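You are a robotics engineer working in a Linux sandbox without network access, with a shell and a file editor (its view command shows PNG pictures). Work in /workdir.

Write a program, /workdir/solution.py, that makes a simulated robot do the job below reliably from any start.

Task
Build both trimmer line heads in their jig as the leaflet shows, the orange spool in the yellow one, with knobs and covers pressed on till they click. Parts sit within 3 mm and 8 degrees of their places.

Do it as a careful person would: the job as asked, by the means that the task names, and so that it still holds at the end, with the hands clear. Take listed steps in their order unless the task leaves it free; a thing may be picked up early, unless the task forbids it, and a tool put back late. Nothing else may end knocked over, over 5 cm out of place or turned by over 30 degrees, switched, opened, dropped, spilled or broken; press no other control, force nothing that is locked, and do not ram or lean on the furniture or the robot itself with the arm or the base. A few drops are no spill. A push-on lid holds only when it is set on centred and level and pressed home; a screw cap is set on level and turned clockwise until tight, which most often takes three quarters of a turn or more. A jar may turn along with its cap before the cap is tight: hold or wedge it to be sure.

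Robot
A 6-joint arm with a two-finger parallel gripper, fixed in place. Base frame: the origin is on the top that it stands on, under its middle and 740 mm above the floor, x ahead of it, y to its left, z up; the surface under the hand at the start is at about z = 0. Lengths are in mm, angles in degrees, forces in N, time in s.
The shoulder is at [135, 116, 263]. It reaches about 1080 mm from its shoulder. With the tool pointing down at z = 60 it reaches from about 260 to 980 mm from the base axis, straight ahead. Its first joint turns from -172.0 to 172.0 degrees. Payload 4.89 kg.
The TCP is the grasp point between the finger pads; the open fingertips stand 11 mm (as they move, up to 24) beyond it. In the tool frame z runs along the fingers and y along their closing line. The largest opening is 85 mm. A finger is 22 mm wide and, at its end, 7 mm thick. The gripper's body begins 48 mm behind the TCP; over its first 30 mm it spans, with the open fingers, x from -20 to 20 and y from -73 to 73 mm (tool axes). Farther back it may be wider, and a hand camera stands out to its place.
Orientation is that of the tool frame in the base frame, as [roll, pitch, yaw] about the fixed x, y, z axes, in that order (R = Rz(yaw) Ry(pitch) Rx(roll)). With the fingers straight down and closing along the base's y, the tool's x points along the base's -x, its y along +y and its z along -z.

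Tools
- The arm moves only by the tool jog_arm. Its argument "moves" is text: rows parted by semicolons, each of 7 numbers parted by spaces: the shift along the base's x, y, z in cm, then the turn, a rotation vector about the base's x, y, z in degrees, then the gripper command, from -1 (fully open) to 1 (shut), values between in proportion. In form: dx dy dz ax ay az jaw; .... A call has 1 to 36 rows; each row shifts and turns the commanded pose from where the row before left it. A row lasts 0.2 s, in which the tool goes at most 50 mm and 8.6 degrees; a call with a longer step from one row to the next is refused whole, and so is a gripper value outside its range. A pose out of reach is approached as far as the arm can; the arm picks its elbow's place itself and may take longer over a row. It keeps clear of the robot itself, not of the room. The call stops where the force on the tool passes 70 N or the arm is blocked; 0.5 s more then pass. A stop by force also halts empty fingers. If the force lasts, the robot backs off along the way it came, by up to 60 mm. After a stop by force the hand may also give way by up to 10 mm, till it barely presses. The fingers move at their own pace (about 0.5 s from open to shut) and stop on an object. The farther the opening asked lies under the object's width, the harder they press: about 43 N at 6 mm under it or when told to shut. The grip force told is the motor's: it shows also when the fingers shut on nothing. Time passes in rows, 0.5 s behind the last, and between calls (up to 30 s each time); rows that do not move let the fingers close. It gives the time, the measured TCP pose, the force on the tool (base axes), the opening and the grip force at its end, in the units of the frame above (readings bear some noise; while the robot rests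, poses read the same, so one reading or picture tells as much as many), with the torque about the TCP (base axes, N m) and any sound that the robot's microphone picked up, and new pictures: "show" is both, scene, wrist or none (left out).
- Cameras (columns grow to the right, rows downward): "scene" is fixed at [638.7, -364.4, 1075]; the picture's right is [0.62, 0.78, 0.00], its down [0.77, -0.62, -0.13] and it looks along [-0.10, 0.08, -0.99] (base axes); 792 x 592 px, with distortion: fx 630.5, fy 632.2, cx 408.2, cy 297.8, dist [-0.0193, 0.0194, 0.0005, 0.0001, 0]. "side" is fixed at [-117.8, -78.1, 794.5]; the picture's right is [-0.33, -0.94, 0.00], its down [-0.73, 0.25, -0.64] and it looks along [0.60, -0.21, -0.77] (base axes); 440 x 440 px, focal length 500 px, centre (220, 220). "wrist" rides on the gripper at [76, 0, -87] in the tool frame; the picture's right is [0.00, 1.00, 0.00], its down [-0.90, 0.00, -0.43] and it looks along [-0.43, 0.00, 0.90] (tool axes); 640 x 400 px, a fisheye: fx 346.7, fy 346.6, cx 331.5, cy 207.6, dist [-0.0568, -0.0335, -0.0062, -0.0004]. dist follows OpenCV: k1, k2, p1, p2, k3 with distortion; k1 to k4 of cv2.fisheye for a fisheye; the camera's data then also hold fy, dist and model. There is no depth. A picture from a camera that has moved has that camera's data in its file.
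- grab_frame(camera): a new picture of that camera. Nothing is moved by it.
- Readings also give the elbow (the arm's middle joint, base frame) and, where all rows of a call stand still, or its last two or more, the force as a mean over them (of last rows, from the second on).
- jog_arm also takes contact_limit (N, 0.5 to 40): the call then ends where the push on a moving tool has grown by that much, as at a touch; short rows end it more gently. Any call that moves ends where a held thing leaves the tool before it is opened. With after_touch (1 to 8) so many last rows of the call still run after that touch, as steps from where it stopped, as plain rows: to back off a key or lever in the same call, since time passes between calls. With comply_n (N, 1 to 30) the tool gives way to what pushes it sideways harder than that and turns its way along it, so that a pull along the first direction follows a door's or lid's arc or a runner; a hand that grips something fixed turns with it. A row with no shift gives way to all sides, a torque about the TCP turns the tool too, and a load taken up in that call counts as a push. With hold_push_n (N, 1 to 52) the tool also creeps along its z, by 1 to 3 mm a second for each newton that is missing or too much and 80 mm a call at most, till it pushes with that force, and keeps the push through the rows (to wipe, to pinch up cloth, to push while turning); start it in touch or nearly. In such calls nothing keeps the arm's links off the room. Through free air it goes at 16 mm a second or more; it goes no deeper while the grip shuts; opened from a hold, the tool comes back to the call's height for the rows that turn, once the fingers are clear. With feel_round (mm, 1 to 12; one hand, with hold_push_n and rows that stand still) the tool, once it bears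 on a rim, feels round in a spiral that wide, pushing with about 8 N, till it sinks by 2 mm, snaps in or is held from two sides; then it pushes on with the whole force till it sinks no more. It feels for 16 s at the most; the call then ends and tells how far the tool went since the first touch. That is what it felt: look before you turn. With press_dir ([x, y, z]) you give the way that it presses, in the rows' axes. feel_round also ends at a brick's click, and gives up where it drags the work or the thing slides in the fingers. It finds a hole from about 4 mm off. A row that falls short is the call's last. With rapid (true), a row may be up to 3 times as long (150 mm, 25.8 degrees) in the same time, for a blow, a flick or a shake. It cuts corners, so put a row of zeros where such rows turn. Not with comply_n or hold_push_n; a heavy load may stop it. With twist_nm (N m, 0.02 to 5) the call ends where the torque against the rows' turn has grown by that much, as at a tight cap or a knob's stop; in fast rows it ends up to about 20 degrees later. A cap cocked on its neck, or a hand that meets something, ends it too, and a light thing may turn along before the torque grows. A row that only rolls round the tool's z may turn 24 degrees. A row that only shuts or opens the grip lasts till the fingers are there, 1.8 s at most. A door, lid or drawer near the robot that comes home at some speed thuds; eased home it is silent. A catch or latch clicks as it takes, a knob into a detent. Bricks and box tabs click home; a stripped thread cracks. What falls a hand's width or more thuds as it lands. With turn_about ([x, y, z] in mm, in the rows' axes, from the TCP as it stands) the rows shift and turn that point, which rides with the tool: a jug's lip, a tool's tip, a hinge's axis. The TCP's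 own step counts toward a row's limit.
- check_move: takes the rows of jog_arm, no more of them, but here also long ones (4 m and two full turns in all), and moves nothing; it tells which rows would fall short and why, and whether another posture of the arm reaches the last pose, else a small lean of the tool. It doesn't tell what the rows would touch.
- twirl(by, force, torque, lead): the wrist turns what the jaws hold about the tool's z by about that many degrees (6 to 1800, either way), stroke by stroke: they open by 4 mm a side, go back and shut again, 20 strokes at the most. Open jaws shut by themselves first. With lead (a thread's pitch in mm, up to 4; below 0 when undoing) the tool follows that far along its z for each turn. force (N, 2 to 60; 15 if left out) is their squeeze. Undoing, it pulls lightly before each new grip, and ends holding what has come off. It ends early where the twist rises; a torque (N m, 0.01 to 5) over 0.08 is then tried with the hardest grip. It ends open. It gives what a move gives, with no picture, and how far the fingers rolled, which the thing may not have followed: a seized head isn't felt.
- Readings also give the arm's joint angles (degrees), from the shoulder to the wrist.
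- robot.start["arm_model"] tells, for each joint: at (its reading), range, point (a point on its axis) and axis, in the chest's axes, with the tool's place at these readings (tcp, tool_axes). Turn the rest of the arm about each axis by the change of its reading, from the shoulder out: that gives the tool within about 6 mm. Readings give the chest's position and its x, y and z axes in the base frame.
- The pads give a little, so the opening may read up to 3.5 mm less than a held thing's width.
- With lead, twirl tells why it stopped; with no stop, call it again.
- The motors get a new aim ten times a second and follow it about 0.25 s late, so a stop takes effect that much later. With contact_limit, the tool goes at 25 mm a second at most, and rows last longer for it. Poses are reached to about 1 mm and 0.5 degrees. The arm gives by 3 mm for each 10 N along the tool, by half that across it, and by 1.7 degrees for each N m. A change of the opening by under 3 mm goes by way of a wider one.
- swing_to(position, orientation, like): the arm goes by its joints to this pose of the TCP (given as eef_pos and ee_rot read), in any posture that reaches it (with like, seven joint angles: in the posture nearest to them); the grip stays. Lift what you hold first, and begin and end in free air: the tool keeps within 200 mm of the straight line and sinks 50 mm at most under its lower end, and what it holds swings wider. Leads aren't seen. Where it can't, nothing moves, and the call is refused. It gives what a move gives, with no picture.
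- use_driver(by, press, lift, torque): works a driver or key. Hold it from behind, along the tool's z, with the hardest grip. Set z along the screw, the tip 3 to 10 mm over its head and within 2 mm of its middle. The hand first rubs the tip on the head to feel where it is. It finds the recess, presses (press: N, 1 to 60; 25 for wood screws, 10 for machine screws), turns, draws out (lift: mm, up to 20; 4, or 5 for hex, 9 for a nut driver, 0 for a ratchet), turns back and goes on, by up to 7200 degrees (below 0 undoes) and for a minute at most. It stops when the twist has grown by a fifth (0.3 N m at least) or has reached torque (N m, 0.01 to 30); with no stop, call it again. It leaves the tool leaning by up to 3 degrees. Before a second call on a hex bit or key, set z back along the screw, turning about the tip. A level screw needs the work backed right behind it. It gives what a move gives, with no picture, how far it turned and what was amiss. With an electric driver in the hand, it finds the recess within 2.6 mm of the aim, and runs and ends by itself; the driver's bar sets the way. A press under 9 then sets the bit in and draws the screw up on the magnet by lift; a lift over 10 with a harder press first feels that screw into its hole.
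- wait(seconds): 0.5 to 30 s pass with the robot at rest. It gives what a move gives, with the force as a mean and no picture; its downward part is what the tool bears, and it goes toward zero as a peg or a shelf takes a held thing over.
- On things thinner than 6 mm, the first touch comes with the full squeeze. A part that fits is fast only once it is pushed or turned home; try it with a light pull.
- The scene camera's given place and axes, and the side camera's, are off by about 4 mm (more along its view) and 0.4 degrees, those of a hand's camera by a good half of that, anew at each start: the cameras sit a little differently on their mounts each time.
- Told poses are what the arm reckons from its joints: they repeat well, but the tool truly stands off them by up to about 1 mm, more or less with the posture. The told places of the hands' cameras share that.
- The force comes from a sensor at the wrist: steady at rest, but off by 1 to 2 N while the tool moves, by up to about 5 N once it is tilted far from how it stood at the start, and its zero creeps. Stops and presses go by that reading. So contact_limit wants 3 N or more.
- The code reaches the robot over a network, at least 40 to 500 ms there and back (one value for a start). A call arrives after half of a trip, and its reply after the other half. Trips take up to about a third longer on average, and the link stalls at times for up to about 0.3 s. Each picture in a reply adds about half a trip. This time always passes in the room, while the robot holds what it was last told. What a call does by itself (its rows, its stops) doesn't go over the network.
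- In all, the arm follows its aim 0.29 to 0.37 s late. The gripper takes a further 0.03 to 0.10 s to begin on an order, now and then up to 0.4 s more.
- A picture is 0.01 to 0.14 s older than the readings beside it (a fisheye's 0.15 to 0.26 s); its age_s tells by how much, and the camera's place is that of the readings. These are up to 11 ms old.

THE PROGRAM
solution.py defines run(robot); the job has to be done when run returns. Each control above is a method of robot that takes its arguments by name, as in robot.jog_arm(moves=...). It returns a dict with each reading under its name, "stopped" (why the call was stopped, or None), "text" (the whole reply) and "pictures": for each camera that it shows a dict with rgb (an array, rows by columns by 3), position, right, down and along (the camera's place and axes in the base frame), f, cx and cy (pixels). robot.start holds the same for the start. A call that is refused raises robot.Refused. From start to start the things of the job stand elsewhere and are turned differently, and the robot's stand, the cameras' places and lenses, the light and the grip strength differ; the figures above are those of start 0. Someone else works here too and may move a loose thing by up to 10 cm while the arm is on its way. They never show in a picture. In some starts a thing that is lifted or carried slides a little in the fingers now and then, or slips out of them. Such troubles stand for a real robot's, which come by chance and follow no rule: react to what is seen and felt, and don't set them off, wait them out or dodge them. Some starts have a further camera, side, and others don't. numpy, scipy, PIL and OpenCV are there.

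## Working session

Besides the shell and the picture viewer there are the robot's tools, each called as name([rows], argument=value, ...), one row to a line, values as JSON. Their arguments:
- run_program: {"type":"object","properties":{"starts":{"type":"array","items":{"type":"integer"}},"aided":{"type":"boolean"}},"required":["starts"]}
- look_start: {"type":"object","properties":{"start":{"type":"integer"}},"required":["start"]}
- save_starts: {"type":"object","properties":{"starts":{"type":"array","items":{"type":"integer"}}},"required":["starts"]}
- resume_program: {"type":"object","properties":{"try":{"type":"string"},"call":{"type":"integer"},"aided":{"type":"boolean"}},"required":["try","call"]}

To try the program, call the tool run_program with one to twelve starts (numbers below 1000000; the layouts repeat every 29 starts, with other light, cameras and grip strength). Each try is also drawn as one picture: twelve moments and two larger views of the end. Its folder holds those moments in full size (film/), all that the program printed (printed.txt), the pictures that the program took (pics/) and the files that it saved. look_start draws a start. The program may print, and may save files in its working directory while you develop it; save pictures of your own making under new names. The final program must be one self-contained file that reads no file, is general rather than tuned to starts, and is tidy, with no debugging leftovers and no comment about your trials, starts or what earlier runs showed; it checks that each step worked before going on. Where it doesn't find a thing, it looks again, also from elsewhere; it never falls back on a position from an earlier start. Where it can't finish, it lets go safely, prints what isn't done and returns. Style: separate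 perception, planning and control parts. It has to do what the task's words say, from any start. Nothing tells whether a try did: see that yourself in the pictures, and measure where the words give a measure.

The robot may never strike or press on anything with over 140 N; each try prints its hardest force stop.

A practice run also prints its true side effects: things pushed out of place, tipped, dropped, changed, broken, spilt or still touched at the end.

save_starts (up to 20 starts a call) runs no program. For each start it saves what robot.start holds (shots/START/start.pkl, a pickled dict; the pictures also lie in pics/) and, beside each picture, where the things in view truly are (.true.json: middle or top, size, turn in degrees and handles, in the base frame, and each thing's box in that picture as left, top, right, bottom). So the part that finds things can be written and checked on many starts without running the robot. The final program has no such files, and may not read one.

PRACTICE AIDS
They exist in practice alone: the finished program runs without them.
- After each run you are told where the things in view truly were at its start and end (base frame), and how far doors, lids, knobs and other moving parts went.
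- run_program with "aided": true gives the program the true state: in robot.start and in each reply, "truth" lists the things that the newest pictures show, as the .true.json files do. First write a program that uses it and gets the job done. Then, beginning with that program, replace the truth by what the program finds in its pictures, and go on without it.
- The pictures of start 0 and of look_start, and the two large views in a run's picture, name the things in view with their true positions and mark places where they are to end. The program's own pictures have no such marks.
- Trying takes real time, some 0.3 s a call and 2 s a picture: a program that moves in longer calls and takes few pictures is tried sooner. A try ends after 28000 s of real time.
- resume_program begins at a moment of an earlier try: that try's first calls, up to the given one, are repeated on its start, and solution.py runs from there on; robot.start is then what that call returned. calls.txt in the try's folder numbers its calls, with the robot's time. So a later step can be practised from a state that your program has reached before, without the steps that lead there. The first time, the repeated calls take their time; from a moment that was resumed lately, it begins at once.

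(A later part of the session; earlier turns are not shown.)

View /workdir/v/a.png

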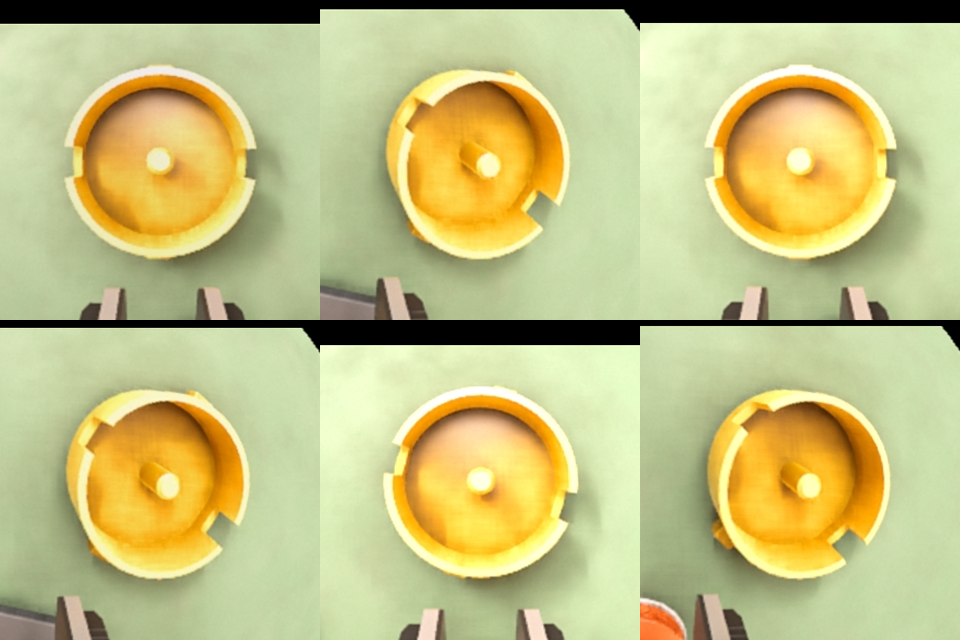

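```bash
cd /workdir && ls && ls src dev && wc -l src/* && cat dev/build.sh
```

```text
dev
pics
runs
shots
solution.py
src
src_011
src_014
src_019
start0
v
dev:
a.pkl
a.txt
b.pkl
b.txt
build.sh
cal29.pkl
cam.py
col.py
common.py
drops.py
exp1.py
exp2.py
exp3.py
exp4.py
exp5.py
exp6.py
hooks.py
inject.py
inject2.py
jigs.pkl
kept.py
lib.py
m2.py
measure.py
rv.py
slides.py
sol.py
summ.py
t1.py
t10.py
t11.py
t12.py
t13.py
t14.py
t15.py
t16.py
t17.py
t18.py
t19.py
t2.py
t20.py
t21.py
t22.py
t23.py
t24.py
t3.py
t4.py
t5.py
t6.py
t7.py
t8.py
t9.py

src:
00_head.py
05_parts.py
10_perception.py
20_planning.py
30_control.py
35_scout.py
40_job.py
  106 src/00_head.py
  208 src/05_parts.py
  536 src/10_perception.py
  385 src/20_planning.py
  137 src/30_control.py
  179 src/35_scout.py
  312 src/40_job.py
 1863 total
#!/bin/bash
# usage: build.sh dev [extra.py] | final
cd /workdir
if [ "$1" = final ]; then cat src/*.py | grep -v '#dev$' > solution.py
else cat src/*.py dev/hooks.py ${2:+"$2"} > solution.py; fi
python3 -m py_compile solution.py && wc -l solution.py; rm -rf __pycache__
```

```bash
cd /workdir && cat src/00_head.py src/05_parts.py
```

```text
"""Builds two trimmer line heads in their jig, in the order of the leaflet.

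The file has five parts: geometry, perception (pictures to poses), planning (poses to
clear grasps and paths), control (paths to robot calls) and the job itself.
Lengths are in mm, angles in degrees, forces in N; a pose is a 4 x 4 matrix.
"""
import contextlib
import copy
import functools
import itertools
import re
from dataclasses import dataclass, field

import cv2
import numpy as np
from scipy.spatial.transform import Rotation


class Trouble(Exception):
    """A try did not work out; the text tells what was seen or felt."""


class Impasse(Exception):
    """The job cannot go on."""


# ======================================================================================
# Geometry
# ======================================================================================

UP = np.array([0.0, 0.0, 1.0])


def pose(xyz=(0, 0, 0), turn=(0, 0, 0)):
    """The pose with that origin and that rotation vector."""
    result = np.eye(4)
    result[:3, :3] = Rotation.from_rotvec(np.asarray(turn, float), degrees=True).as_matrix()
    result[:3, 3] = xyz
    return result


def upright(x, y, z=0.0, yaw=0.0):
    return pose((x, y, z), (0, 0, yaw))


def inverse(frame):
    result = np.eye(4)
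    result[:3, :3] = frame[:3, :3].T
    result[:3, 3] = -frame[:3, 3] @ frame[:3, :3]
    return result


def apply(frame, points):
    return np.asarray(points, float) @ frame[:3, :3].T + frame[:3, 3]


def shifted(frame, by):
    result = frame.copy()
    result[:3, 3] += by
    return result


def turn_between(first, second):
    """The rotation vector, in base axes, that turns the first pose into the second."""
    return Rotation.from_matrix(second[:3, :3] @ first[:3, :3].T).as_rotvec(degrees=True)


def yaw_of(frame):
    return np.degrees(np.arctan2(frame[1, 0], frame[0, 0]))


def tilt_of(frame):
    return np.degrees(np.arccos(np.clip(frame[2, 2], -1, 1)))


def wrap(angle, period=360.0):
    return (angle + period / 2) % period - period / 2


def heading(angle):
    return np.array([np.cos(np.radians(angle)), np.sin(np.radians(angle)), 0.0])


def length(vectors):
    return np.linalg.norm(vectors, axis=-1)


def unit(vectors):
    return vectors / (length(vectors)[..., None] + 1e-12)


def apart(first, second):
    """The level distance between two poses."""
    return length(first[:2, 3] - second[:2, 3])


def hand_pose(xyz, yaw, lean=0.0):
    """The tool pointing down with its camera towards yaw; lean tips it about its closing line."""
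    return pose(xyz, (0, 0, yaw)) @ pose(turn=(180, 0, 0)) @ pose(turn=(0, lean, 0))


def fingertip(opening):
    """How far the fingertips stand beyond the TCP: they swing forward as they close."""
    return np.sqrt(57.0 ** 2 - (opening / 2 - 5.5) ** 2) - 32.6


# ---- The parts: each has its origin under the middle of its foot. ----------------------

def arc(radius, z, count, middle=0.0, half=180.0, x=0.0):
    """Points along a level arc, each with its tangent."""
    angles = np.radians(middle + half * ((np.arange(count) + 0.5) / count * 2 - 1))
    cos, sin, zero = np.cos(angles), np.sin(angles), np.zeros(count)
    return np.stack([x + radius * cos, radius * sin, z + zero, -sin, cos, zero], axis=1)


def segment(start, end, count):
    """Points along a straight edge, kept off its corners, each with its tangent."""
    start, end = np.array(start, float), np.array(end, float)
    along = ((np.arange(count) + 1.0) / (count + 1))[:, None]
    return np.hstack([start + along * (end - start), np.tile(unit(end - start), (count, 1))])


def circles(spacing, *rounds):
    """Points along level circles, each circle given as its radius and height."""
    return np.vstack([arc(radius, z, int(2 * np.pi * radius / spacing)) for radius, z in rounds])


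def mirrored(edges):
    """The edges of one quadrant, mirrored into all four."""
    return np.vstack([np.vstack(edges) * [u, v, 1, u, v, 1] for u in (1, -1) for v in (1, -1)])


def spots(*edges):
    return np.vstack(edges)[:, :3]


def in_tube(points, inner, outer, low, high, x=0.0):
    """Which points lie inside a tube; its skin is left out, so that it hides no edge of its own."""
    radius, z = np.hypot(points[..., 0] - x, points[..., 1]), points[..., 2]
    return (radius >= inner + (0.3 if inner else 0)) & (radius < outer - 0.3) & (z > low + 0.1) & (z < high - 0.3)


@dataclass(eq=False)
class Shape:
    """What a thing looks like: edges, outlines of upright cylinders, and tinted surface spots."""
    edges: np.ndarray
    solid: callable
    barrels: list = field(default_factory=list)     # radius, lower end, upper end
    tint: str = "thing"
    inside: np.ndarray = None                       # spots that show the tint
    outside: np.ndarray = None                      # spots that do not

    def edges_from(self, eye):
        edges = [self.edges]
        for radius, low, high in self.barrels:
            swing = np.degrees(np.arccos(min(1.0, radius / (length(eye[:2]) + 1e-9))))
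            for side in (swing, -swing):
                foot = radius * heading(np.degrees(np.arctan2(eye[1], eye[0])) + side)
                edges.append(segment(foot + low * UP, foot + high * UP, int((high - low) / 2.5)))
        return np.vstack(edges)


RING_X = 67.9                       # the yellow ring's middle in the jig; the red one is opposite
PLATE_HALF, PLATE_TOP, RING_TOP = np.array([132.0, 71.0]), 10.3, 16.8
SLOT_X, SLOT_HALF, SILL, RIM, POST, CUP_FLOOR = 39.15, 6.9, 12.8, 34.0, 27.8, 4.1


def ring_solid(points):
    return in_tube(points, 42.4, 49.0, 0, RING_TOP) & (abs(points[..., 0]) > 6.9)


def jig_solid(points):
    plate = (abs(points[..., :2]) < PLATE_HALF).all(axis=-1) & (points[..., 2] < PLATE_TOP - 0.6)
    return plate | ring_solid(points - [RING_X, 0, 0]) | ring_solid(points + [RING_X, 0, 0])


def housing_solid(points):
    wall = in_tube(points, 38.2, 42.0, 0, RIM) & ((abs(points[..., 1]) > SLOT_HALF + 0.3) | (points[..., 2] < SILL - 0.3))
    return wall | in_tube(points, 0, 6.0, 0, POST) | in_tube(points, 0, 42.0, 0, CUP_FLOOR)


def eyelet_solid(points):
    x, y = abs(points[..., 0]), abs(points[..., 1])
    return (x < 5.2) & (abs(points[..., 2] - 8) < 7.5) & ((y < 6.0) | ((x > 3.3) & (y < 9.4)))


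RING = Shape(
    edges=mirrored([arc(42.4, RING_TOP, 14, 39, 39), arc(49.0, RING_TOP, 14, 39, 39),
                    segment((6.65, 42.2, RING_TOP), (6.65, 48.3, RING_TOP), 4)]),
    solid=ring_solid)
JIG = Shape(
    edges=np.vstack([RING.edges + [x, 0, 0, 0, 0, 0] for x in (RING_X, -RING_X)]),
    solid=jig_solid)
HOUSING = Shape(
    edges=np.vstack([arc(6.05, POST, 12), mirrored([
        arc(38.2, RIM, 14, 52, 38), arc(42.0, RIM, 14, 52, 38), arc(42.0, 0, 6, 38, 38),
        arc(38.2, SILL, 2, 4, 4), arc(42.0, SILL, 2, 4, 4),
        segment((37.6, SLOT_HALF, RIM), (41.4, SLOT_HALF, RIM), 3),
        segment((37.6, SLOT_HALF, SILL), (37.6, SLOT_HALF, RIM), 4),
        segment((41.4, SLOT_HALF, SILL), (41.4, SLOT_HALF, RIM), 4),
        segment((5.8, 42.5, 11.4), (5.8, 48.9, 11.4), 2), segment((0, 48.9, 11.4), (5.8, 48.9, 11.4), 2)])]),
    solid=housing_solid,
    inside=spots(arc(40, RIM, 8, 90, 70), arc(40, RIM, 8, -90, 70), arc(22, CUP_FLOOR, 8), arc(3, POST, 8)),
    outside=spots(arc(55, 0, 24)))
EYELET = Shape(
    edges=mirrored([segment((5.45, -0.7, 15.8), (5.45, 9.7, 15.8), 6), segment((3.0, 6.3, 15.8), (3.0, 9.7, 15.8), 2),
                    segment((3.0, 9.7, 15.8), (5.45, 9.7, 15.8), 2), segment((-0.7, 6.3, 15.8), (3.0, 6.3, 15.8), 3)]),
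    solid=eyelet_solid, tint="metal",
    inside=spots(mirrored([segment((4.2, -1, 15.8), (4.2, 10.5, 15.8), 5), segment((1, -1, 15.8), (1, 6.5, 15.8), 4)])),
    outside=spots(mirrored([segment((7.3, -1, 15.8), (7.3, 11, 15.8), 5), segment((-1, 8.4, 15.8), (2, 8.4, 15.8), 3),
                            segment((0, 12, 15.8), (7, 12, 15.8), 2)])))
SPRING = Shape(
    edges=np.vstack([arc(9.2, 15.4, 36), arc(7.3, 15.4, 24), arc(9.2, 1.0, 16)]),
    solid=lambda points: in_tube(points, 7.3, 9.2, 0, 15.4),
    inside=spots(arc(8.2, 15.4, 24), arc(9.0, 7, 12)), outside=spots(arc(12.5, 15.4, 16), arc(12.5, 0, 16)))
SPOOL = Shape(
    edges=np.vstack([arc(29.5, 21.0, 56), arc(29.4, 0, 32), arc(10.0, 38.0, 24), arc(10.0, 21.0, 12)]),
    solid=lambda points: in_tube(points, 0, 29.5, 0, 21.0) | in_tube(points, 0, 10.0, 0, 38.0),
    barrels=[(10.0, 21.0, 38.0)], inside=spots(arc(22, 21, 16), arc(5, 39, 8)), outside=spots(arc(38, 0, 24)))
KNOB = Shape(
    edges=np.vstack([arc(16.4, 19.2, 40), arc(16.4, 0, 40)]),
    solid=lambda points: in_tube(points, 0, 16.4, 0, 19.2) | in_tube(points, 0, 13.5, 0, 24.0),
    barrels=[(16.4, 0, 19.2)], inside=spots(arc(5, 24, 6), arc(11, 24, 14)), outside=spots(arc(23, 0, 24)))
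COVER = Shape(
    edges=np.vstack([arc(44.8, 6.3, 56), arc(44.8, 0, 32), arc(24.0, 17.7, 28), arc(18.3, 17.7, 28), arc(18.3, 5.4, 20)]),
    solid=lambda points: in_tube(points, 18.3, 44.8, 5.4, 6.6) | in_tube(points, 18.3, 24.0, 5.4, 17.7)
    | in_tube(points, 42, 44.8, 0, 6.3),
    inside=spots(arc(35, 6.3, 16), arc(21, 17.7, 8)), outside=spots(arc(53, 0, 24), arc(7, 0, 12)))


# The same parts with all their edges, for when they may lie in any way.
WHOLE_HOUSING = Shape(circles(3.0, (38.2, RIM), (42.0, RIM), (42.0, 0), (6.0, POST), (6.0, CUP_FLOOR), (38.2, CUP_FLOOR)),
                      HOUSING.solid, [(42.0, 0, RIM), (6.0, CUP_FLOOR, POST)])
WHOLE_EYELET = Shape(
    np.vstack([EYELET.edges, EYELET.edges - [0, 0, 15.1, 0, 0, 0],
               mirrored([segment((x, y, -1), (x, y, 17.5), 10) for x, y in ((5.45, 9.7), (3.0, 9.7), (3.0, 6.3))]),
               *(circles(1.5, (3.6, x), (1.9, x))[:, [2, 1, 0, 5, 4, 3]] + [0, 0, 8.25, 0, 0, 0] for x in (5.5, -5.5))]),
    EYELET.solid)
WHOLE_SPRING = Shape(circles(1.6, (7.3, 0.5), (7.3, 15.4), *((9.2, z) for z in np.linspace(0.5, 15.4, 6))),
                     SPRING.solid, [(9.2, 0, 16.0)])
WHOLE_SPOOL = Shape(circles(3.0, (29.5, 21.0), (29.5, 0), (10.0, 39.0), (10.0, 21.0), (10.0, 0)),
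                    SPOOL.solid, [(10.0, 21.0, 39.0), (29.0, 0, 21.0)],
                    tint="paper", inside=spots(arc(20, -0.2, 12), arc(5, 39, 6)), outside=spots(arc(22, 21, 12)))
WHOLE_KNOB = Shape(circles(2.0, (16.4, 19.2), (16.4, 0), (10.3, 0), (12.0, 24.0)), KNOB.solid, [(16.4, 0, 19.2)])
WHOLE_COVER = Shape(circles(3.0, (44.8, 6.3), (44.8, 0), (24.0, 17.7), (24.0, 6.6), (18.3, 17.7), (18.3, 5.4)),
                    COVER.solid, [(24.0, 6.6, 17.7)])


@dataclass(eq=False)
class Kind:
    """A kind of part: its looks, its size, and where it is gripped."""
    name: str
    shape: Shape
    whole: Shape
    radius: float
    height: float
    grip_width: float
    grip_height: float      # of the fingertips over its foot
    handles: list           # the stretches of it that can be pinched: radius, lower end, upper end
    least_score: float
    keyed: bool = False     # its turn about the upright matters
    reversible: bool = False    # it is the same upside down


KINDS = {kind.name: kind for kind in (
    Kind("housing", HOUSING, WHOLE_HOUSING, 49.0, 34.0, 12.0, 12.0, [(6.0, 13.0, POST)], 0.6, keyed=True),
    Kind("eyelet", EYELET, WHOLE_EYELET, 11.4, 16.5, 11.0, 4.0, [(11.4, 0.5, 16.0)], 0.55, keyed=True, reversible=True),
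    Kind("spring", SPRING, WHOLE_SPRING, 9.5, 16.0, 18.4, 3.5, [(9.3, 0.0, 16.0)], 0.47, reversible=True),
    Kind("spool", SPOOL, WHOLE_SPOOL, 29.5, 40.0, 20.0, 23.5, [(10.0, 24.0, 40.0), (29.5, 0.0, 21.0)], 0.55),
    Kind("knob", KNOB, WHOLE_KNOB, 17.5, 24.0, 33.0, 6.0, [(16.5, 0.0, 17.0)], 0.6),
    Kind("cover", COVER, WHOLE_COVER, 45.5, 19.0, 47.0, 8.5, [(23.7, 9.0, 17.7)], 0.57))}


@dataclass(eq=False)
class Part:
    kind: Kind
    colour: str             # empty for the kinds whose parts are all alike
    pose: np.ndarray
    score: float = 0.0      # how much it looked like its kind
    grain: float = 0.0      # the size of a pixel where it was seen
    setbacks: int = 0       # how often the hand failed to take it
    astray: bool = False    # it does not stand upright on the table

    def __str__(self):
        return f"{self.colour} {self.kind.name}".strip()

    @property
    def middle(self):
        return apply(self.pose, self.kind.height / 2 * UP)

    @property
    def hull(self):
        return apply(self.pose, self.kind.whole.edges[:, :3])

    @property
    def radius(self):
        return length((self.hull - self.middle)[:, :2]).max() if self.astray else self.kind.radius

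    @property
    def tilt(self):
        return abs(wrap(tilt_of(self.pose), 180)) if self.kind.reversible else tilt_of(self.pose)

    @property
    def top(self):
        return self.hull[:, 2].max() + 1.0


# The leaflet leans back from its lower edge, which is its frame's x axis; y points behind it.
LEAFLET_HALF, LEAFLET_DEPTH, LEAFLET_HEIGHT = 210.0, 190.0, 265.0
# The plate that the robot stands on, as its two corners, and the camera post on that plate.
PLINTH = np.array([[-117.0, -218.0, 68.0], [153.0, 125.0, 101.0]])
CAMERA_POST = np.array([-85.0, -170.0])
```

```bash
cd /workdir && cat src/10_perception.py
```

```text
# ======================================================================================
# Perception
# ======================================================================================

TABLE_COLOUR = np.array([112.0, 140.0, 104.0], np.float32)   # every picture is balanced to this


def ramp(values, low, high):
    return np.clip((values - low) / (high - low), 0, 1)


def ray_hits_box(origin, ends, low, high):
    """Which of the lines from the origin to the ends pass through the box."""
    along = ends - origin
    along = np.where(abs(along) < 1e-9, 1e-9, along)
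    first, second = (np.asarray(low) - origin) / along, (np.asarray(high) - origin) / along
    enter, leave = np.minimum(first, second).max(axis=-1), np.maximum(first, second).min(axis=-1)
    return (enter < leave) & (enter < 1) & (leave > 0)


def told_camera(picture):
    camera = pose(picture["position"])
    camera[:3, :3] = Rotation.from_matrix(np.stack([picture[axis] for axis in ("right", "down", "along")], axis=1)).as_matrix()
    return camera


class View:
    """One picture with its camera. The hand camera is placed by the tool pose and its mount on the tool."""

    def __init__(self, picture, tool=None, opening=0.0, mount=None):
        self.tool, self.opening = tool, opening
        self.camera = told_camera(picture) if mount is None else tool @ mount
        self.focal = np.array([picture["f"], picture.get("fy", picture["f"])])
        self.centre = np.array([picture["cx"], picture["cy"]])
        self.fisheye = picture.get("model") == "fisheye"
        self.dist = np.asarray(picture.get("dist", np.zeros(5)), float)
        self._read_colours(np.ascontiguousarray(picture["rgb"], np.uint8))

    def _read_colours(self, rgb):
        hsv = cv2.cvtColor(rgb, cv2.COLOR_RGB2HSV)
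        green = cv2.inRange(hsv, (32, 25, 40), (85, 130, 255)) > 0
        table = np.median(rgb[green], axis=0) if green.sum() > 2000 else TABLE_COLOUR
        self.image = cv2.GaussianBlur(rgb.astype(np.float32) * np.float32(TABLE_COLOUR / table), (0, 0), 0.7)
        hue, self.saturation, value = cv2.split(cv2.cvtColor(self.image, cv2.COLOR_RGB2HSV))
        self.hue, self.value = wrap(hue - 100) + 100, value
        small = cv2.resize(np.uint8(np.clip(value, 0, 255)), None, fx=0.125, fy=0.125, interpolation=cv2.INTER_AREA)
        around = cv2.resize(cv2.medianBlur(small, 25), value.shape[::-1]).astype(np.float32)
        table = (ramp(self.hue, 80, 92) * ramp(self.hue, 150, 135) * ramp(self.saturation, 0.1, 0.17)
                 * ramp(self.saturation, 0.42, 0.34) * ramp(value / (around + 1), 0.3, 0.42))
        red, green, blue = cv2.split(self.image)
        metal = ramp((red + blue) / 2 - 0.77 * green, 5, 26) * ramp(self.saturation, 0.55, 0.4)
        self.tints = {
            "table": table, "thing": 1 - table, "metal": metal,
            "paper": (1 - table) * ramp(value, 90, 120) * ramp(self.saturation, 0.45, 0.3),
            "yellow": ramp(self.hue, 25, 33) * ramp(self.hue, 90, 78) * ramp(self.saturation, 0.15, 0.4),
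            "red": ramp(self.hue, -45, -30) * ramp(self.hue, 20, 10) * ramp(self.saturation, 0.1, 0.35)}
        scale = 1 / (8 * (self.image.mean(axis=2, keepdims=True) + 40))
        across, down = (cv2.Sobel(self.image, cv2.CV_32F, *way) * scale for way in ((1, 0), (0, 1)))
        self.structure = np.dstack([(a * b).sum(axis=2) for a, b in ((across, across), (across, down), (down, down))])

    def blurred(self, pixels):
        """The same view with wider edges, for coarse searches."""
        view = copy.copy(self)
        view.structure = cv2.GaussianBlur(self.structure, (0, 0), pixels)
        return view

    @property
    def eye(self):
        return self.camera[:3, 3]

    def project(self, points, camera=None):
        local = apply(inverse(self.camera if camera is None else camera), points)
        flat, k = local[..., :2], self.dist
        if self.fisheye:
            off_axis = length(flat) + 1e-9
            angle = np.minimum(np.arctan2(off_axis, local[..., 2]), 1.3)
            flat = flat * (angle * np.polyval([*k[3::-1], 1], angle ** 2) / off_axis)[..., None]
        else:
            flat = np.clip(flat / np.maximum(local[..., 2:], 1.0), -1.5, 1.5)
            flat = flat * np.polyval([k[4], k[1], k[0], 1], (flat ** 2).sum(axis=-1, keepdims=True))
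        return flat * self.focal + self.centre

    def pixel_size(self, point):
        return length(point - self.eye) / self.focal[0]

    def shows(self, points):
        """Which points lie in the picture, and behind neither the fingers nor the plinth."""
        pixels = self.project(points)
        shown = (pixels > 3).all(axis=-1) & (pixels < np.array(self.value.shape[::-1]) - 4).all(axis=-1)
        shown &= ~ray_hits_box(self.eye, points, *PLINTH)
        if self.tool is None:
            return shown
        shown &= length(pixels - self.centre) < 315
        to_tool = inverse(self.tool)
        eye, ends = apply(to_tool, self.eye), apply(to_tool, points)
        shown &= eye[0] - ends[..., 0] < 1.04 * (ends[..., 2] - eye[2])       # beyond lies the hand's body
        ends[..., 1] = abs(ends[..., 1])
        gap, tip = self.opening / 2 - 0.5, fingertip(self.opening)
        for low, high in (((-12, gap, tip - 38), (12, gap + 10, tip + 1.5)),
                          ((-10, gap, tip - 40), (10, gap + 19, tip - 5)),
                          ((-21, gap - 1, -80), (21, 76, tip - 34))):
            shown &= ~ray_hits_box(eye, ends, low, high)
        return shown

    def sample(self, layer, pixels):
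        """The layer's values at these pixels, of which there may be a list or a table."""
        pixels = np.asarray(pixels, np.float32)
        table = pixels if pixels.ndim == 3 else pixels[None]
        values = cv2.remap(layer, table, None, cv2.INTER_LINEAR, borderMode=cv2.BORDER_REPLICATE)
        return values if pixels.ndim == 3 else values[0]

    def edge_strength(self, pixels, normals):
        """From 0 to 1: how clearly an edge with that normal passes through each pixel."""
        uu, uv, vv = np.moveaxis(self.sample(self.structure, pixels), -1, 0)
        u, v = normals[..., 0], normals[..., 1]
        across = np.maximum(uu * u * u + 2 * uv * u * v + vv * v * v, 0)
        contrast = np.maximum(np.sqrt(across) - np.sqrt(np.maximum(uu + vv - across, 0)), 0)
        return contrast / (contrast + 0.06)


# ---- Fitting shapes to pictures --------------------------------------------------------

def in_sight(view, shape, frame, local_points, blockers=(), beyond=0.0):
    """Which points of a thing the view shows; blockers are shapes with poses that may hide them.

    With beyond, the line of sight has to stay free that far behind the points.
    """
    points = apply(frame, local_points)
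    shown = view.shows(points)
    rays = points[:, None] + unit(view.eye - points)[:, None] * np.arange(0.8 - beyond, 85, 1.0)[:, None]
    for other, where in [(shape, frame), *blockers]:
        shown &= ~other.solid(apply(inverse(where), rays)).any(axis=1)
    return shown


def visible_edges(view, shape, frame, blockers=()):
    """The edge points that the view shows: in the thing's frame, as pixels, and their normals."""
    edges = shape.edges_from(apply(inverse(frame), view.eye))
    edges = edges[in_sight(view, shape, frame, edges[:, :3], blockers)]
    pixels = view.project(apply(frame, edges[:, :3]))
    tangents = view.project(apply(frame, edges[:, :3] + edges[:, 3:] * 0.2)) - pixels
    clear = length(tangents) > 0.04 / view.pixel_size(frame[:3, 3])
    return edges[clear, :3], pixels[clear], unit(tangents[clear])[:, ::-1] * [1, -1]


def shifted_pixels(view, points, shifts):
    """For each small shift, the pixels of the points."""
    pixels = view.project(points)
    slopes = np.stack([view.project(points + axis) - pixels for axis in np.eye(3)])
    return np.float32(pixels) + np.tensordot(np.float32(shifts), np.float32(slopes), 1)


def likeness(view, shape, frame, shifts=np.zeros((1, 3)), blockers=(), tinted=True):
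    """From 0 to 1, for each shift of the pose: how much the picture looks like the shape there."""
    def mean_tint(local_points, beyond=0.0):
        shown = apply(frame, local_points[in_sight(view, shape, frame, local_points, blockers, beyond)])
        return view.sample(view.tints[shape.tint], shifted_pixels(view, shown, shifts)).mean(axis=1) if len(shown) > 2 else 0.5

    points, _, normals = visible_edges(view, shape, frame, blockers)
    if len(points) < 0.2 * len(shape.edges):
        return np.zeros(len(shifts))
    edges = view.edge_strength(shifted_pixels(view, apply(frame, points), shifts), normals).mean(axis=1)
    if not tinted or shape.inside is None:
        return edges
    return 0.65 * edges + 0.35 * (mean_tint(shape.inside) - mean_tint(shape.outside, 30))


def evidence(view, shape, frame, shifts=np.zeros((1, 3)), blockers=()):
    """For each shift of the pose: how much of the picture's edges the shape explains, less what it claims in vain."""
    points, pixels, normals = visible_edges(view, shape, frame, blockers)
    if not len(points):
        return np.zeros(len(shifts))
    spacing = length(shape.edges[1, :3] - shape.edges[0, :3]) / view.pixel_size(frame[:3, 3])
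    offsets = pixels[:, None] - pixels
    across = (offsets * normals).sum(axis=-1)
    overlap = np.exp(-(across / 1.8) ** 2 - ((offsets ** 2).sum(axis=-1) - across ** 2) / spacing ** 2) * (normals @ normals.T) ** 2
    strengths = view.edge_strength(shifted_pixels(view, apply(frame, points), shifts), np.float32(normals))
    return (strengths - 0.25) @ (spacing * view.pixel_size(frame[:3, 3]) / overlap.sum(axis=1))


def scan(view, shape, frames, reach, axes=np.eye(3)[:2], **options):
    """The best of the poses, each tried at shifts of up to reach along two axes, and its likeness."""
    count = int(np.ceil(reach / (1.1 * view.pixel_size(frames[0][:3, 3]))))
    steps = np.linspace(-reach, reach, 2 * min(count, 24) + 1)
    shifts = np.array(list(itertools.product(steps, steps))) @ axes
    best, best_score = frames[0], -1.0
    for frame in frames:
        scores = likeness(view, shape, frame, shifts, **options)
        if scores.max() > best_score:
            best, best_score = shifted(frame, shifts[scores.argmax()]), float(scores.max())
    return best, best_score


def match_edges(view, shape, frame, width, blockers=()):
    """Pairs edge points of the shape with the picture's edges within width pixels of them."""
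    points, pixels, normals = visible_edges(view, shape, frame, blockers)
    if not len(points):
        return points, pixels, normals, np.zeros(0)
    offsets = np.arange(-width - 1, width + 1.01, 0.25)
    profiles = view.sample(view.image, pixels[:, None] + normals[:, None] * offsets[:, None])
    slopes, offsets = length(profiles[:, 4:] - profiles[:, :-4]), offsets[3:-3]
    left, middle, right = slopes[:, :-2], slopes[:, 1:-1], slopes[:, 2:]
    peaks = np.where((middle >= left) & (middle >= right), middle, 0)
    chosen = np.arange(len(points)), (np.sqrt(peaks) * np.exp(-(offsets / width) ** 2)).argmax(axis=1)
    bend = np.minimum(left[chosen] - 2 * middle[chosen] + right[chosen], -1e-6)
    found = offsets[chosen[1]] + 0.25 * np.clip(0.5 * (left[chosen] - right[chosen]) / bend, -1, 1)
    contrast = peaks[chosen] / (profiles.mean(axis=(1, 2)) + 40)
    return points, pixels + normals * found[:, None], normals, ramp(contrast, 0.015, 0.12)


def solve(match, residuals, spreads, widths):
    """Robust Gauss-Newton steps, matching edges anew at each search width.

    The unknowns start at zero, and are expected to lie within about their spreads of it.
    """
    spreads = np.asarray(spreads, float)
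    unknowns = np.zeros(len(spreads))
    for width in widths:
        matches = match(unknowns, width)
        strength = np.concatenate([weights for *_, weights in matches])
        for _ in range(2):
            misses = residuals(unknowns, matches)
            slopes = np.stack([(residuals(unknowns + step, matches) - misses) * 100
                               for step in np.eye(len(spreads)) / 100], axis=1)
            weighted = slopes.T * strength / (1 + (misses / (0.2 * width + 0.1)) ** 2)
            unknowns -= np.linalg.solve(weighted @ slopes + np.diag(spreads ** -2),
                                        weighted @ misses + unknowns * spreads ** -2)
    return unknowns


def edge_misses(view, frame, matches, camera=None):
    points, pixels, normals, _ = matches
    return ((view.project(apply(frame, points), camera) - pixels) * normals).sum(axis=1)


ON_TABLE = (3, 3, 0.01, 0.01, 0.01, 8)      # spreads of a fit: along, then about, the thing's axes
ON_TABLE_TWO_VIEWS = (3, 3, 0.7, 0.01, 0.01, 8)
ANY_WAY = (2, 2, 2, 3, 3, 3)


def fit(views, shape, frame, spreads=ON_TABLE, widths=(3, 2, 1.5, 1.5), blockers=()):
    """Refines a pose so that the shape's edges fall on those in the views."""
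    def moved(unknowns):
        return frame @ pose(unknowns[:3], unknowns[3:])

    def match(unknowns, width):
        return [match_edges(view, shape, moved(unknowns), width, blockers) for view in views]

    def residuals(unknowns, matches):
        return np.concatenate([edge_misses(view, moved(unknowns), pairs) for view, pairs in zip(views, matches)])

    return moved(solve(match, residuals, spreads, widths))


def calibrate(views, jig, mount):
    """Refines the jig's pose and the hand camera's mount, from views all round the jig."""
    def as_seen(view):
        frame = jig
        for reach, depths in ((12, range(-15, 16, 3)), (3, range(-2, 3))):
            frame, _ = scan(view, JIG, [shifted(frame, depth * UP) for depth in depths], reach)
        return fit([view], JIG, frame, (3, 3, 3, 0.3, 0.3, 2))

    def placed(unknowns):
        return jig @ upright(*unknowns[6:8], yaw=unknowns[8]), mount @ pose(unknowns[:3], unknowns[3:6])

    def match(unknowns, width):
        if width > 3:
            return first_matches
        frame, camera = placed(unknowns)
        for view in views:
            view.camera = view.tool @ camera
        return [match_edges(view, JIG, frame, width) for view in views]

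    def residuals(unknowns, matches):
        frame, camera = placed(unknowns)
        return np.concatenate([edge_misses(view, frame, pairs, view.tool @ camera) for view, pairs in zip(views, matches)])

    first_matches = [match_edges(view, JIG, as_seen(view), 1.5) for view in views]
    return placed(solve(match, residuals, (2, 2, 3, 0.1, 0.1, 0.1, 10, 10, 3), (40, 15, 5, 3, 2, 1.5, 1.5)))


# ---- Finding things --------------------------------------------------------------------

class TopView:
    """A view redrawn from above, as if all that it shows lay at one height."""

    def __init__(self, view, middle, half, height, step=2.0):
        self.view, self.step = view, step
        steps = np.arange(-half, half + 0.1, step)
        x, y = np.meshgrid(middle[0] + steps, middle[1] + steps)
        self.points = np.dstack([x, y, np.full_like(x, height)])
        self.pixels = view.project(self.points)
        self.known = view.shows(self.points).astype(np.float32)

    def mean(self, tint, outer, inner=0.0, least_known=0.45):
        """The mean tint over a disc or ring round each place; NaN where too little of it is known."""
        steps = np.arange(-np.ceil(outer / self.step), np.ceil(outer / self.step) + 1) * self.step
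        radius = np.hypot(*np.meshgrid(steps, steps))
        kernel = np.float32((radius <= outer) & (radius >= inner))
        tinted = self.view.sample(self.view.tints[tint], self.pixels) * self.known
        total, known = (cv2.filter2D(layer, -1, kernel / kernel.sum(), borderType=cv2.BORDER_CONSTANT)
                        for layer in (tinted, self.known))
        return np.where(known > least_known, total / np.maximum(known, least_known), np.nan)

    def peaks(self, scores, least, spacing, count=12):
        """The places of the highest scores, best first."""
        scores, found = np.nan_to_num(scores, nan=-1.0), []
        while len(found) < count and scores.max() > least:
            row, column = np.unravel_index(scores.argmax(), scores.shape)
            found.append(self.points[row, column])
            cv2.circle(scores, (int(column), int(row)), int(spacing / self.step), -1.0, -1)
        return found


def find_jig(views):
    """The jig's pose, from its yellow and its red ring, or None."""
    best, best_score = None, 0.3
    for view in views:
        top = TopView(view, (300, -250), 800, RING_TOP, 2.5)
        rings = {}
        for colour in ("yellow", "red"):
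            scores = top.mean(colour, 49, 42) - top.mean(colour, 35) - top.mean("table", 35) - top.mean(colour, 62, 55)
            rings[colour] = top.peaks(scores, 0.08, 40, 4)
        for colour, side in (("yellow", 1), ("red", -1)):
            for ring in rings[colour]:
                frames = [upright(*ring[:2], yaw=yaw) @ pose((-side * RING_X, 0, 0)) for yaw in range(0, 360, 3)]
                plain = [view.sample(view.tints["table"], view.project(apply(frame, JIG.edges[::4, :3] * [1, 0.6, 1]))).mean()
                         for frame in frames]
                frames = [frame for frame, table in zip(frames, plain) if table < min(plain) + 0.05 < 0.2]
                if frames:
                    frame = fit([view], JIG, scan(view, JIG, frames, 4)[0])
                    score = likeness(view, JIG, frame)[0] * view.shows(apply(frame, JIG.edges[:, :3])).mean()
                    if score > best_score and rings_match(view, frame):
                        best, best_score = frame, score
    return best


def rings_match(view, jig):
    """Whether the jig's yellow and red ring are where this pose has them."""
    first, second = (view.project(apply(jig, spots(arc(45.7, RING_TOP, 40, x=x)))) for x in (RING_X, -RING_X))
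    lead = view.tints["yellow"] - view.tints["red"]
    return view.sample(lead, first).mean() - view.sample(lead, second).mean() > 0.3


def find_leaflet(views, jig, guess=None):
    """The pose of the leaflet that stands behind the jig, from the borders of its face, or None.

    A guess is refined, as far as the views allow.
    """
    slope = unit(np.array([0, LEAFLET_DEPTH, LEAFLET_HEIGHT]))
    along, up = np.linspace(-200, 200, 16)[:, None] * [1.0, 0, 0], np.linspace(10, 130, 8)[:, None] * slope

    def score(frames, inset):
        borders = [(along, slope)] + [(up + [side * LEAFLET_HALF, 0, 0], np.array([-side, 0, 0])) for side in (1, -1)]
        total = np.zeros((len(frames), 3))
        for index, (points, inward) in enumerate(borders):
            inner, outer = ((points + way * inset * inward) @ frames[:, :3, :3].transpose(0, 2, 1) + frames[:, None, :3, 3]
                            for way in (1, -1))
            for view in views:
                paper, table = view.tints["paper"], view.tints["table"]
                match = view.sample(paper, view.project(inner)) * view.sample(table, view.project(outer))
                total[:, index] += (match * view.shows(inner) * view.shows(outer)).mean(axis=1)
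        return total

    best = jig @ upright(0, -280, yaw=180) if guess is None else guess
    stages = [((260, 170, 8), (41, 35, 5), 9), ((24, 16, 3), (13, 13, 7), 4), ((5, 4, 0.8), (7, 7, 5), 2)]
    for halves, counts, inset in stages[:2] if guess is None else stages[1:]:
        grid = itertools.product(*(np.linspace(-half, half, count) for half, count in zip(halves, counts)))
        frames = np.array([best @ upright(x, y, yaw=yaw) for x, y, yaw in grid])
        scores = score(frames, inset)
        chosen = (scores @ [2, 1, 1] - 0.001 * length(frames[:, :3, 3] - best[:3, 3])).argmax()
        best = frames[chosen]
    front, left, right = scores[chosen]
    return best if front > 0.4 and (guess is not None or max(left, right) > 0.3) else guess


def behind_leaflet(view, leaflet, points):
    """Which points the leaflet hides or covers."""
    slope = np.degrees(np.arctan2(LEAFLET_HEIGHT, LEAFLET_DEPTH))
    to_face = inverse(leaflet @ pose(turn=(slope, 0, 0)))
    size = np.hypot(LEAFLET_DEPTH, LEAFLET_HEIGHT)
    hidden = ray_hits_box(apply(to_face, view.eye), apply(to_face, points),
                          (-LEAFLET_HALF - 7, -7, -4), (LEAFLET_HALF + 7, size + 7, 4))
    local = apply(inverse(leaflet), points)
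    return hidden | ((abs(local[..., 0]) < LEAFLET_HALF + 7) & (local[..., 1] > -5))


def colour_of(view, kind, frame):
    """The part's colour: empty for the kinds that have but one, None if it is not this kind's."""
    shown = kind.shape.inside[in_sight(view, kind.shape, frame, kind.shape.inside)]
    if len(shown) < 0.6 * len(kind.shape.inside):
        return None
    pixels = view.project(apply(frame, shown))
    hue, saturation, value = (view.sample(layer, pixels) for layer in (view.hue, view.saturation, view.value))
    if kind.name == "knob":
        return "" if np.median(value) < 85 and np.median(saturation) < 0.45 else None
    if kind.name in ("eyelet", "spring"):
        return "" if np.median(saturation) < 0.4 else None
    hue = np.median(hue[saturation >= np.median(saturation)])
    if np.percentile(saturation, 80) < 0.12 or np.median(value) < 35:
        return None
    if kind.name == "spool":
        stem = view.sample(view.saturation, view.project(apply(frame, spots(arc(5, 39, 8)))))
        return None if np.median(stem) > 0.3 else "orange" if 5 < hue < 60 else "green" if 95 < hue < 160 else None
    return "red" if -45 < hue < 20 else "yellow" if 25 < hue < 90 else None


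def recognise(view, kind, place, reach):
    """The upright part of this kind that fits best within reach of the place, or None."""
    turns = range(0, 180, 10) if kind.name == "eyelet" else [0]
    frame, _ = scan(view, kind.shape, [upright(*place[:2], yaw=yaw) for yaw in turns], reach)
    if kind.name == "housing":
        frame, _ = scan(view, kind.shape, [frame @ pose(turn=(0, 0, yaw)) for yaw in range(0, 180, 3)], 0.8)
    frame = fit([view], kind.shape, frame)
    colour = colour_of(view, kind, frame)
    if colour is None:
        return None
    return Part(kind, colour, frame, float(likeness(view, kind.shape, frame)[0]), view.pixel_size(frame[:3, 3]))


def identify(view, kinds, place, reach):
    """The upright part of one of these kinds that stands within reach of the place, or None."""
    parts = [recognise(view, kind, place, reach) for kind in kinds]
    return max((part for part in parts if part and part.score > part.kind.least_score), key=lambda part: part.score, default=None)


def find_parts(view, jig, leaflet, middle, half):
    """The loose, upright parts that the view shows in a square round the middle."""
    top = TopView(view, middle, half + 60, 12.0)
    on_jig = abs(apply(inverse(jig), top.points)[..., :2]) < PLATE_HALF + 2
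    top.known *= ~on_jig.all(axis=-1) & ~behind_leaflet(view, leaflet, top.points)
    found = []
    for names, radius, margin, fill, reach in ((("housing", "cover"), 43, 16, 0.6, 12), (("spool",), 29, 16, 0.3, 14),
                                               (("knob",), 16, 13, 0.7, 8), (("eyelet", "spring"), 10, 10, 0.25, 6)):
        bare = top.mean("table", radius + margin + 8, radius + margin, least_known=0.5)
        scores = top.mean("thing", radius, least_known=0.8) * ramp(bare, 0.55, 0.8)
        for place in top.peaks(scores, fill, 2 * radius, count=16):
            if max(abs(place[:2] - middle[:2])) < half and all(apart(pose(place), part.pose) > part.kind.radius + 5 for part in found):
                found += filter(None, [identify(view, [KINDS[name] for name in names], place, reach)])
    return found


def attitudes(kind):
    """Ways in which a part may be turned, about 12 degrees apart."""
    if kind.name == "eyelet":
        return [pose(turn=(0, 0, yaw)) @ pose(turn=lean) @ pose(turn=face) for face in ((0, 0, 0), (90, 0, 0), (0, 90, 0))
                for lean in ((0, 0, 0), (25, 0, 0), (-25, 0, 0), (0, 25, 0), (0, -25, 0)) for yaw in range(0, 180, 10)]
    most = 90 if kind.reversible else 60 if kind.radius > 40 else 180
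    return [pose(turn=tilt * heading(side)) for tilt in np.linspace(0, most, most // 12 + 1)
            for side in np.linspace(0, 360, int(1.5 + 29 * np.sin(np.radians(tilt))), endpoint=False)]


def merit(views, part, blockers=()):
    return np.mean([evidence(view, part.kind.whole, part.pose, blockers=blockers)[0] for view in views])


def is_sunk_in(part, solids):
    """Whether a good deal of the part would lie inside these shapes."""
    return sum(shape.solid(apply(inverse(frame), part.hull)).mean() for shape, frame in solids) > 0.15


def find_lying(views, kind, place, blockers=(), solids=()):
    """The part of this kind, turned in any way near the place and outside the solids, that best explains the views."""
    shape, step, reach = kind.whole, 0.4 + 0.05 * kind.radius, 10 + 0.4 * kind.radius
    coarse = [view.blurred(0.45 * step / view.pixel_size(place)) for view in views]
    across, nudges = np.arange(-reach, reach + 0.1, step), (-step / 2, 0, step / 2)
    wide = np.array(list(itertools.product(across, across, (-14, 0, 14))))
    deep = np.array(list(itertools.product(nudges, nudges, np.arange(-40, 41, step))))
    parts = []
    for view in coarse:
        axes = np.array([(1, 0, 0), (0, 1, 0), (view.eye - place) / (view.eye - place)[2]])
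        trials = []
        for turn in attitudes(kind):
            frame = pose(place) @ turn @ pose(-kind.height / 2 * UP)
            scores = evidence(view, shape, frame, wide @ axes)
            trials.append((scores.max(), shifted(frame, wide[scores.argmax()] @ axes)))
        for _, frame in sorted(trials, key=lambda trial: -trial[0])[:10]:
            scores = sum(evidence(other, shape, frame, deep @ axes) for other in coarse)
            frame = fit(views, shape, shifted(frame, deep[scores.argmax()] @ axes), (2, 2, 2, 6, 6, 6), (5, 4, 3, 2, 1.5), blockers)
            score = np.mean([likeness(other, shape, frame, blockers=blockers)[0] for other in views])
            parts.append(Part(kind, "", frame, score, astray=True))
    parts = [part for part in parts if part.score > 0.29 and -5 < part.hull[:, 2].min() < 70 and not is_sunk_in(part, solids)]
    best = max(parts, key=lambda part: merit(views, part, blockers), default=None)
    note('lying', best and (best.middle, tilt_of(best.pose), best.score, merit(views, best, blockers) / kind.radius))  #dev
    return best if best and merit(views, best, blockers) > 0.8 * kind.radius else None


def find_strays(view, jig, leaflet, parts, before=None):
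    """The places on the table, and the radii, of patches that are neither table nor jig nor one of these parts.

    Given an earlier view from the same place, they are the things that have come since, on the jig too.
    """
    top = TopView(view, view.eye, 1.1 * view.eye[2], 0.0, 1.5)

    def covered(frame, half, height):
        return ray_hits_box(apply(inverse(frame), view.eye), apply(inverse(frame), top.points), (*-half, -3), (*half, height + 2))

    known = (top.known > 0) & ~behind_leaflet(view, leaflet, top.points)
    strange = known & (view.sample(view.tints["thing"], top.pixels) > 0.5)
    for part in parts:
        strange &= ~covered(part.pose, np.full(2, part.kind.radius + 2), part.kind.height)
    if before is None:
        strange &= ~covered(jig, PLATE_HALF + 3, PLATE_TOP)
    else:
        new, old = (each.sample(each.image, each.project(top.points)) for each in (view, before))
        change = np.maximum(cv2.erode(old, None) - new, new - cv2.dilate(old, None))
        strange &= (change > 8 + 0.1 * np.minimum(new, old)).any(axis=-1)
    _, _, boxes, middles = cv2.connectedComponentsWithStats(np.uint8(cv2.blur(np.float32(strange), (11, 11)) > 0.22))
    strays = []
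    for (left, upper, width, height, area), (column, row) in zip(boxes[1:], middles[1:]):
        round_it = np.pad(known, 8)[upper:upper + height + 16, left:left + width + 16]
        if round_it.mean() > 0.85:
            strays.append((top.points[int(row), int(column)], top.step * np.sqrt(area / np.pi)))
    return strays


def held_pose(view, part):
    """Where in the tool frame the held part is, if it hangs as deep and as level as it did; and its likeness there."""
    shape, frame = part.kind.shape, view.tool @ part.pose
    turns = range(-12, 13, 2) if part.kind.name == "housing" else [0]      # its round post may turn in the fingers
    across = np.outer((1, 0.2), (1, 1, 1)) * (Rotation.from_euler("z", yaw_of(view.tool), degrees=True).as_matrix().T[:2])
    frame, _ = scan(view, shape, [frame @ pose(turn=(0, 0, turn)) for turn in turns], 3.0, across, tinted=False)
    frame = fit([view], shape, frame, (1, 1, 0.01, 0.01, 0.01, 3 if len(turns) > 1 else 0.01))
    return inverse(view.tool) @ frame, likeness(view, shape, frame, tinted=False)[0]


def table_test(view):
    """A test of whether the view shows bare table within a radius of each place."""
    def is_bare(places, radius):
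        disc = np.vstack([spots(arc(share * radius, 0, 14)) for share in (0.15, 0.45, 0.75, 1.0)])
        points = places[:, None] + disc
        tints = view.sample(view.tints["table"], view.project(points))
        return (tints.mean(axis=1) > 0.9) & view.shows(points).all(axis=1)
    return is_bare
```

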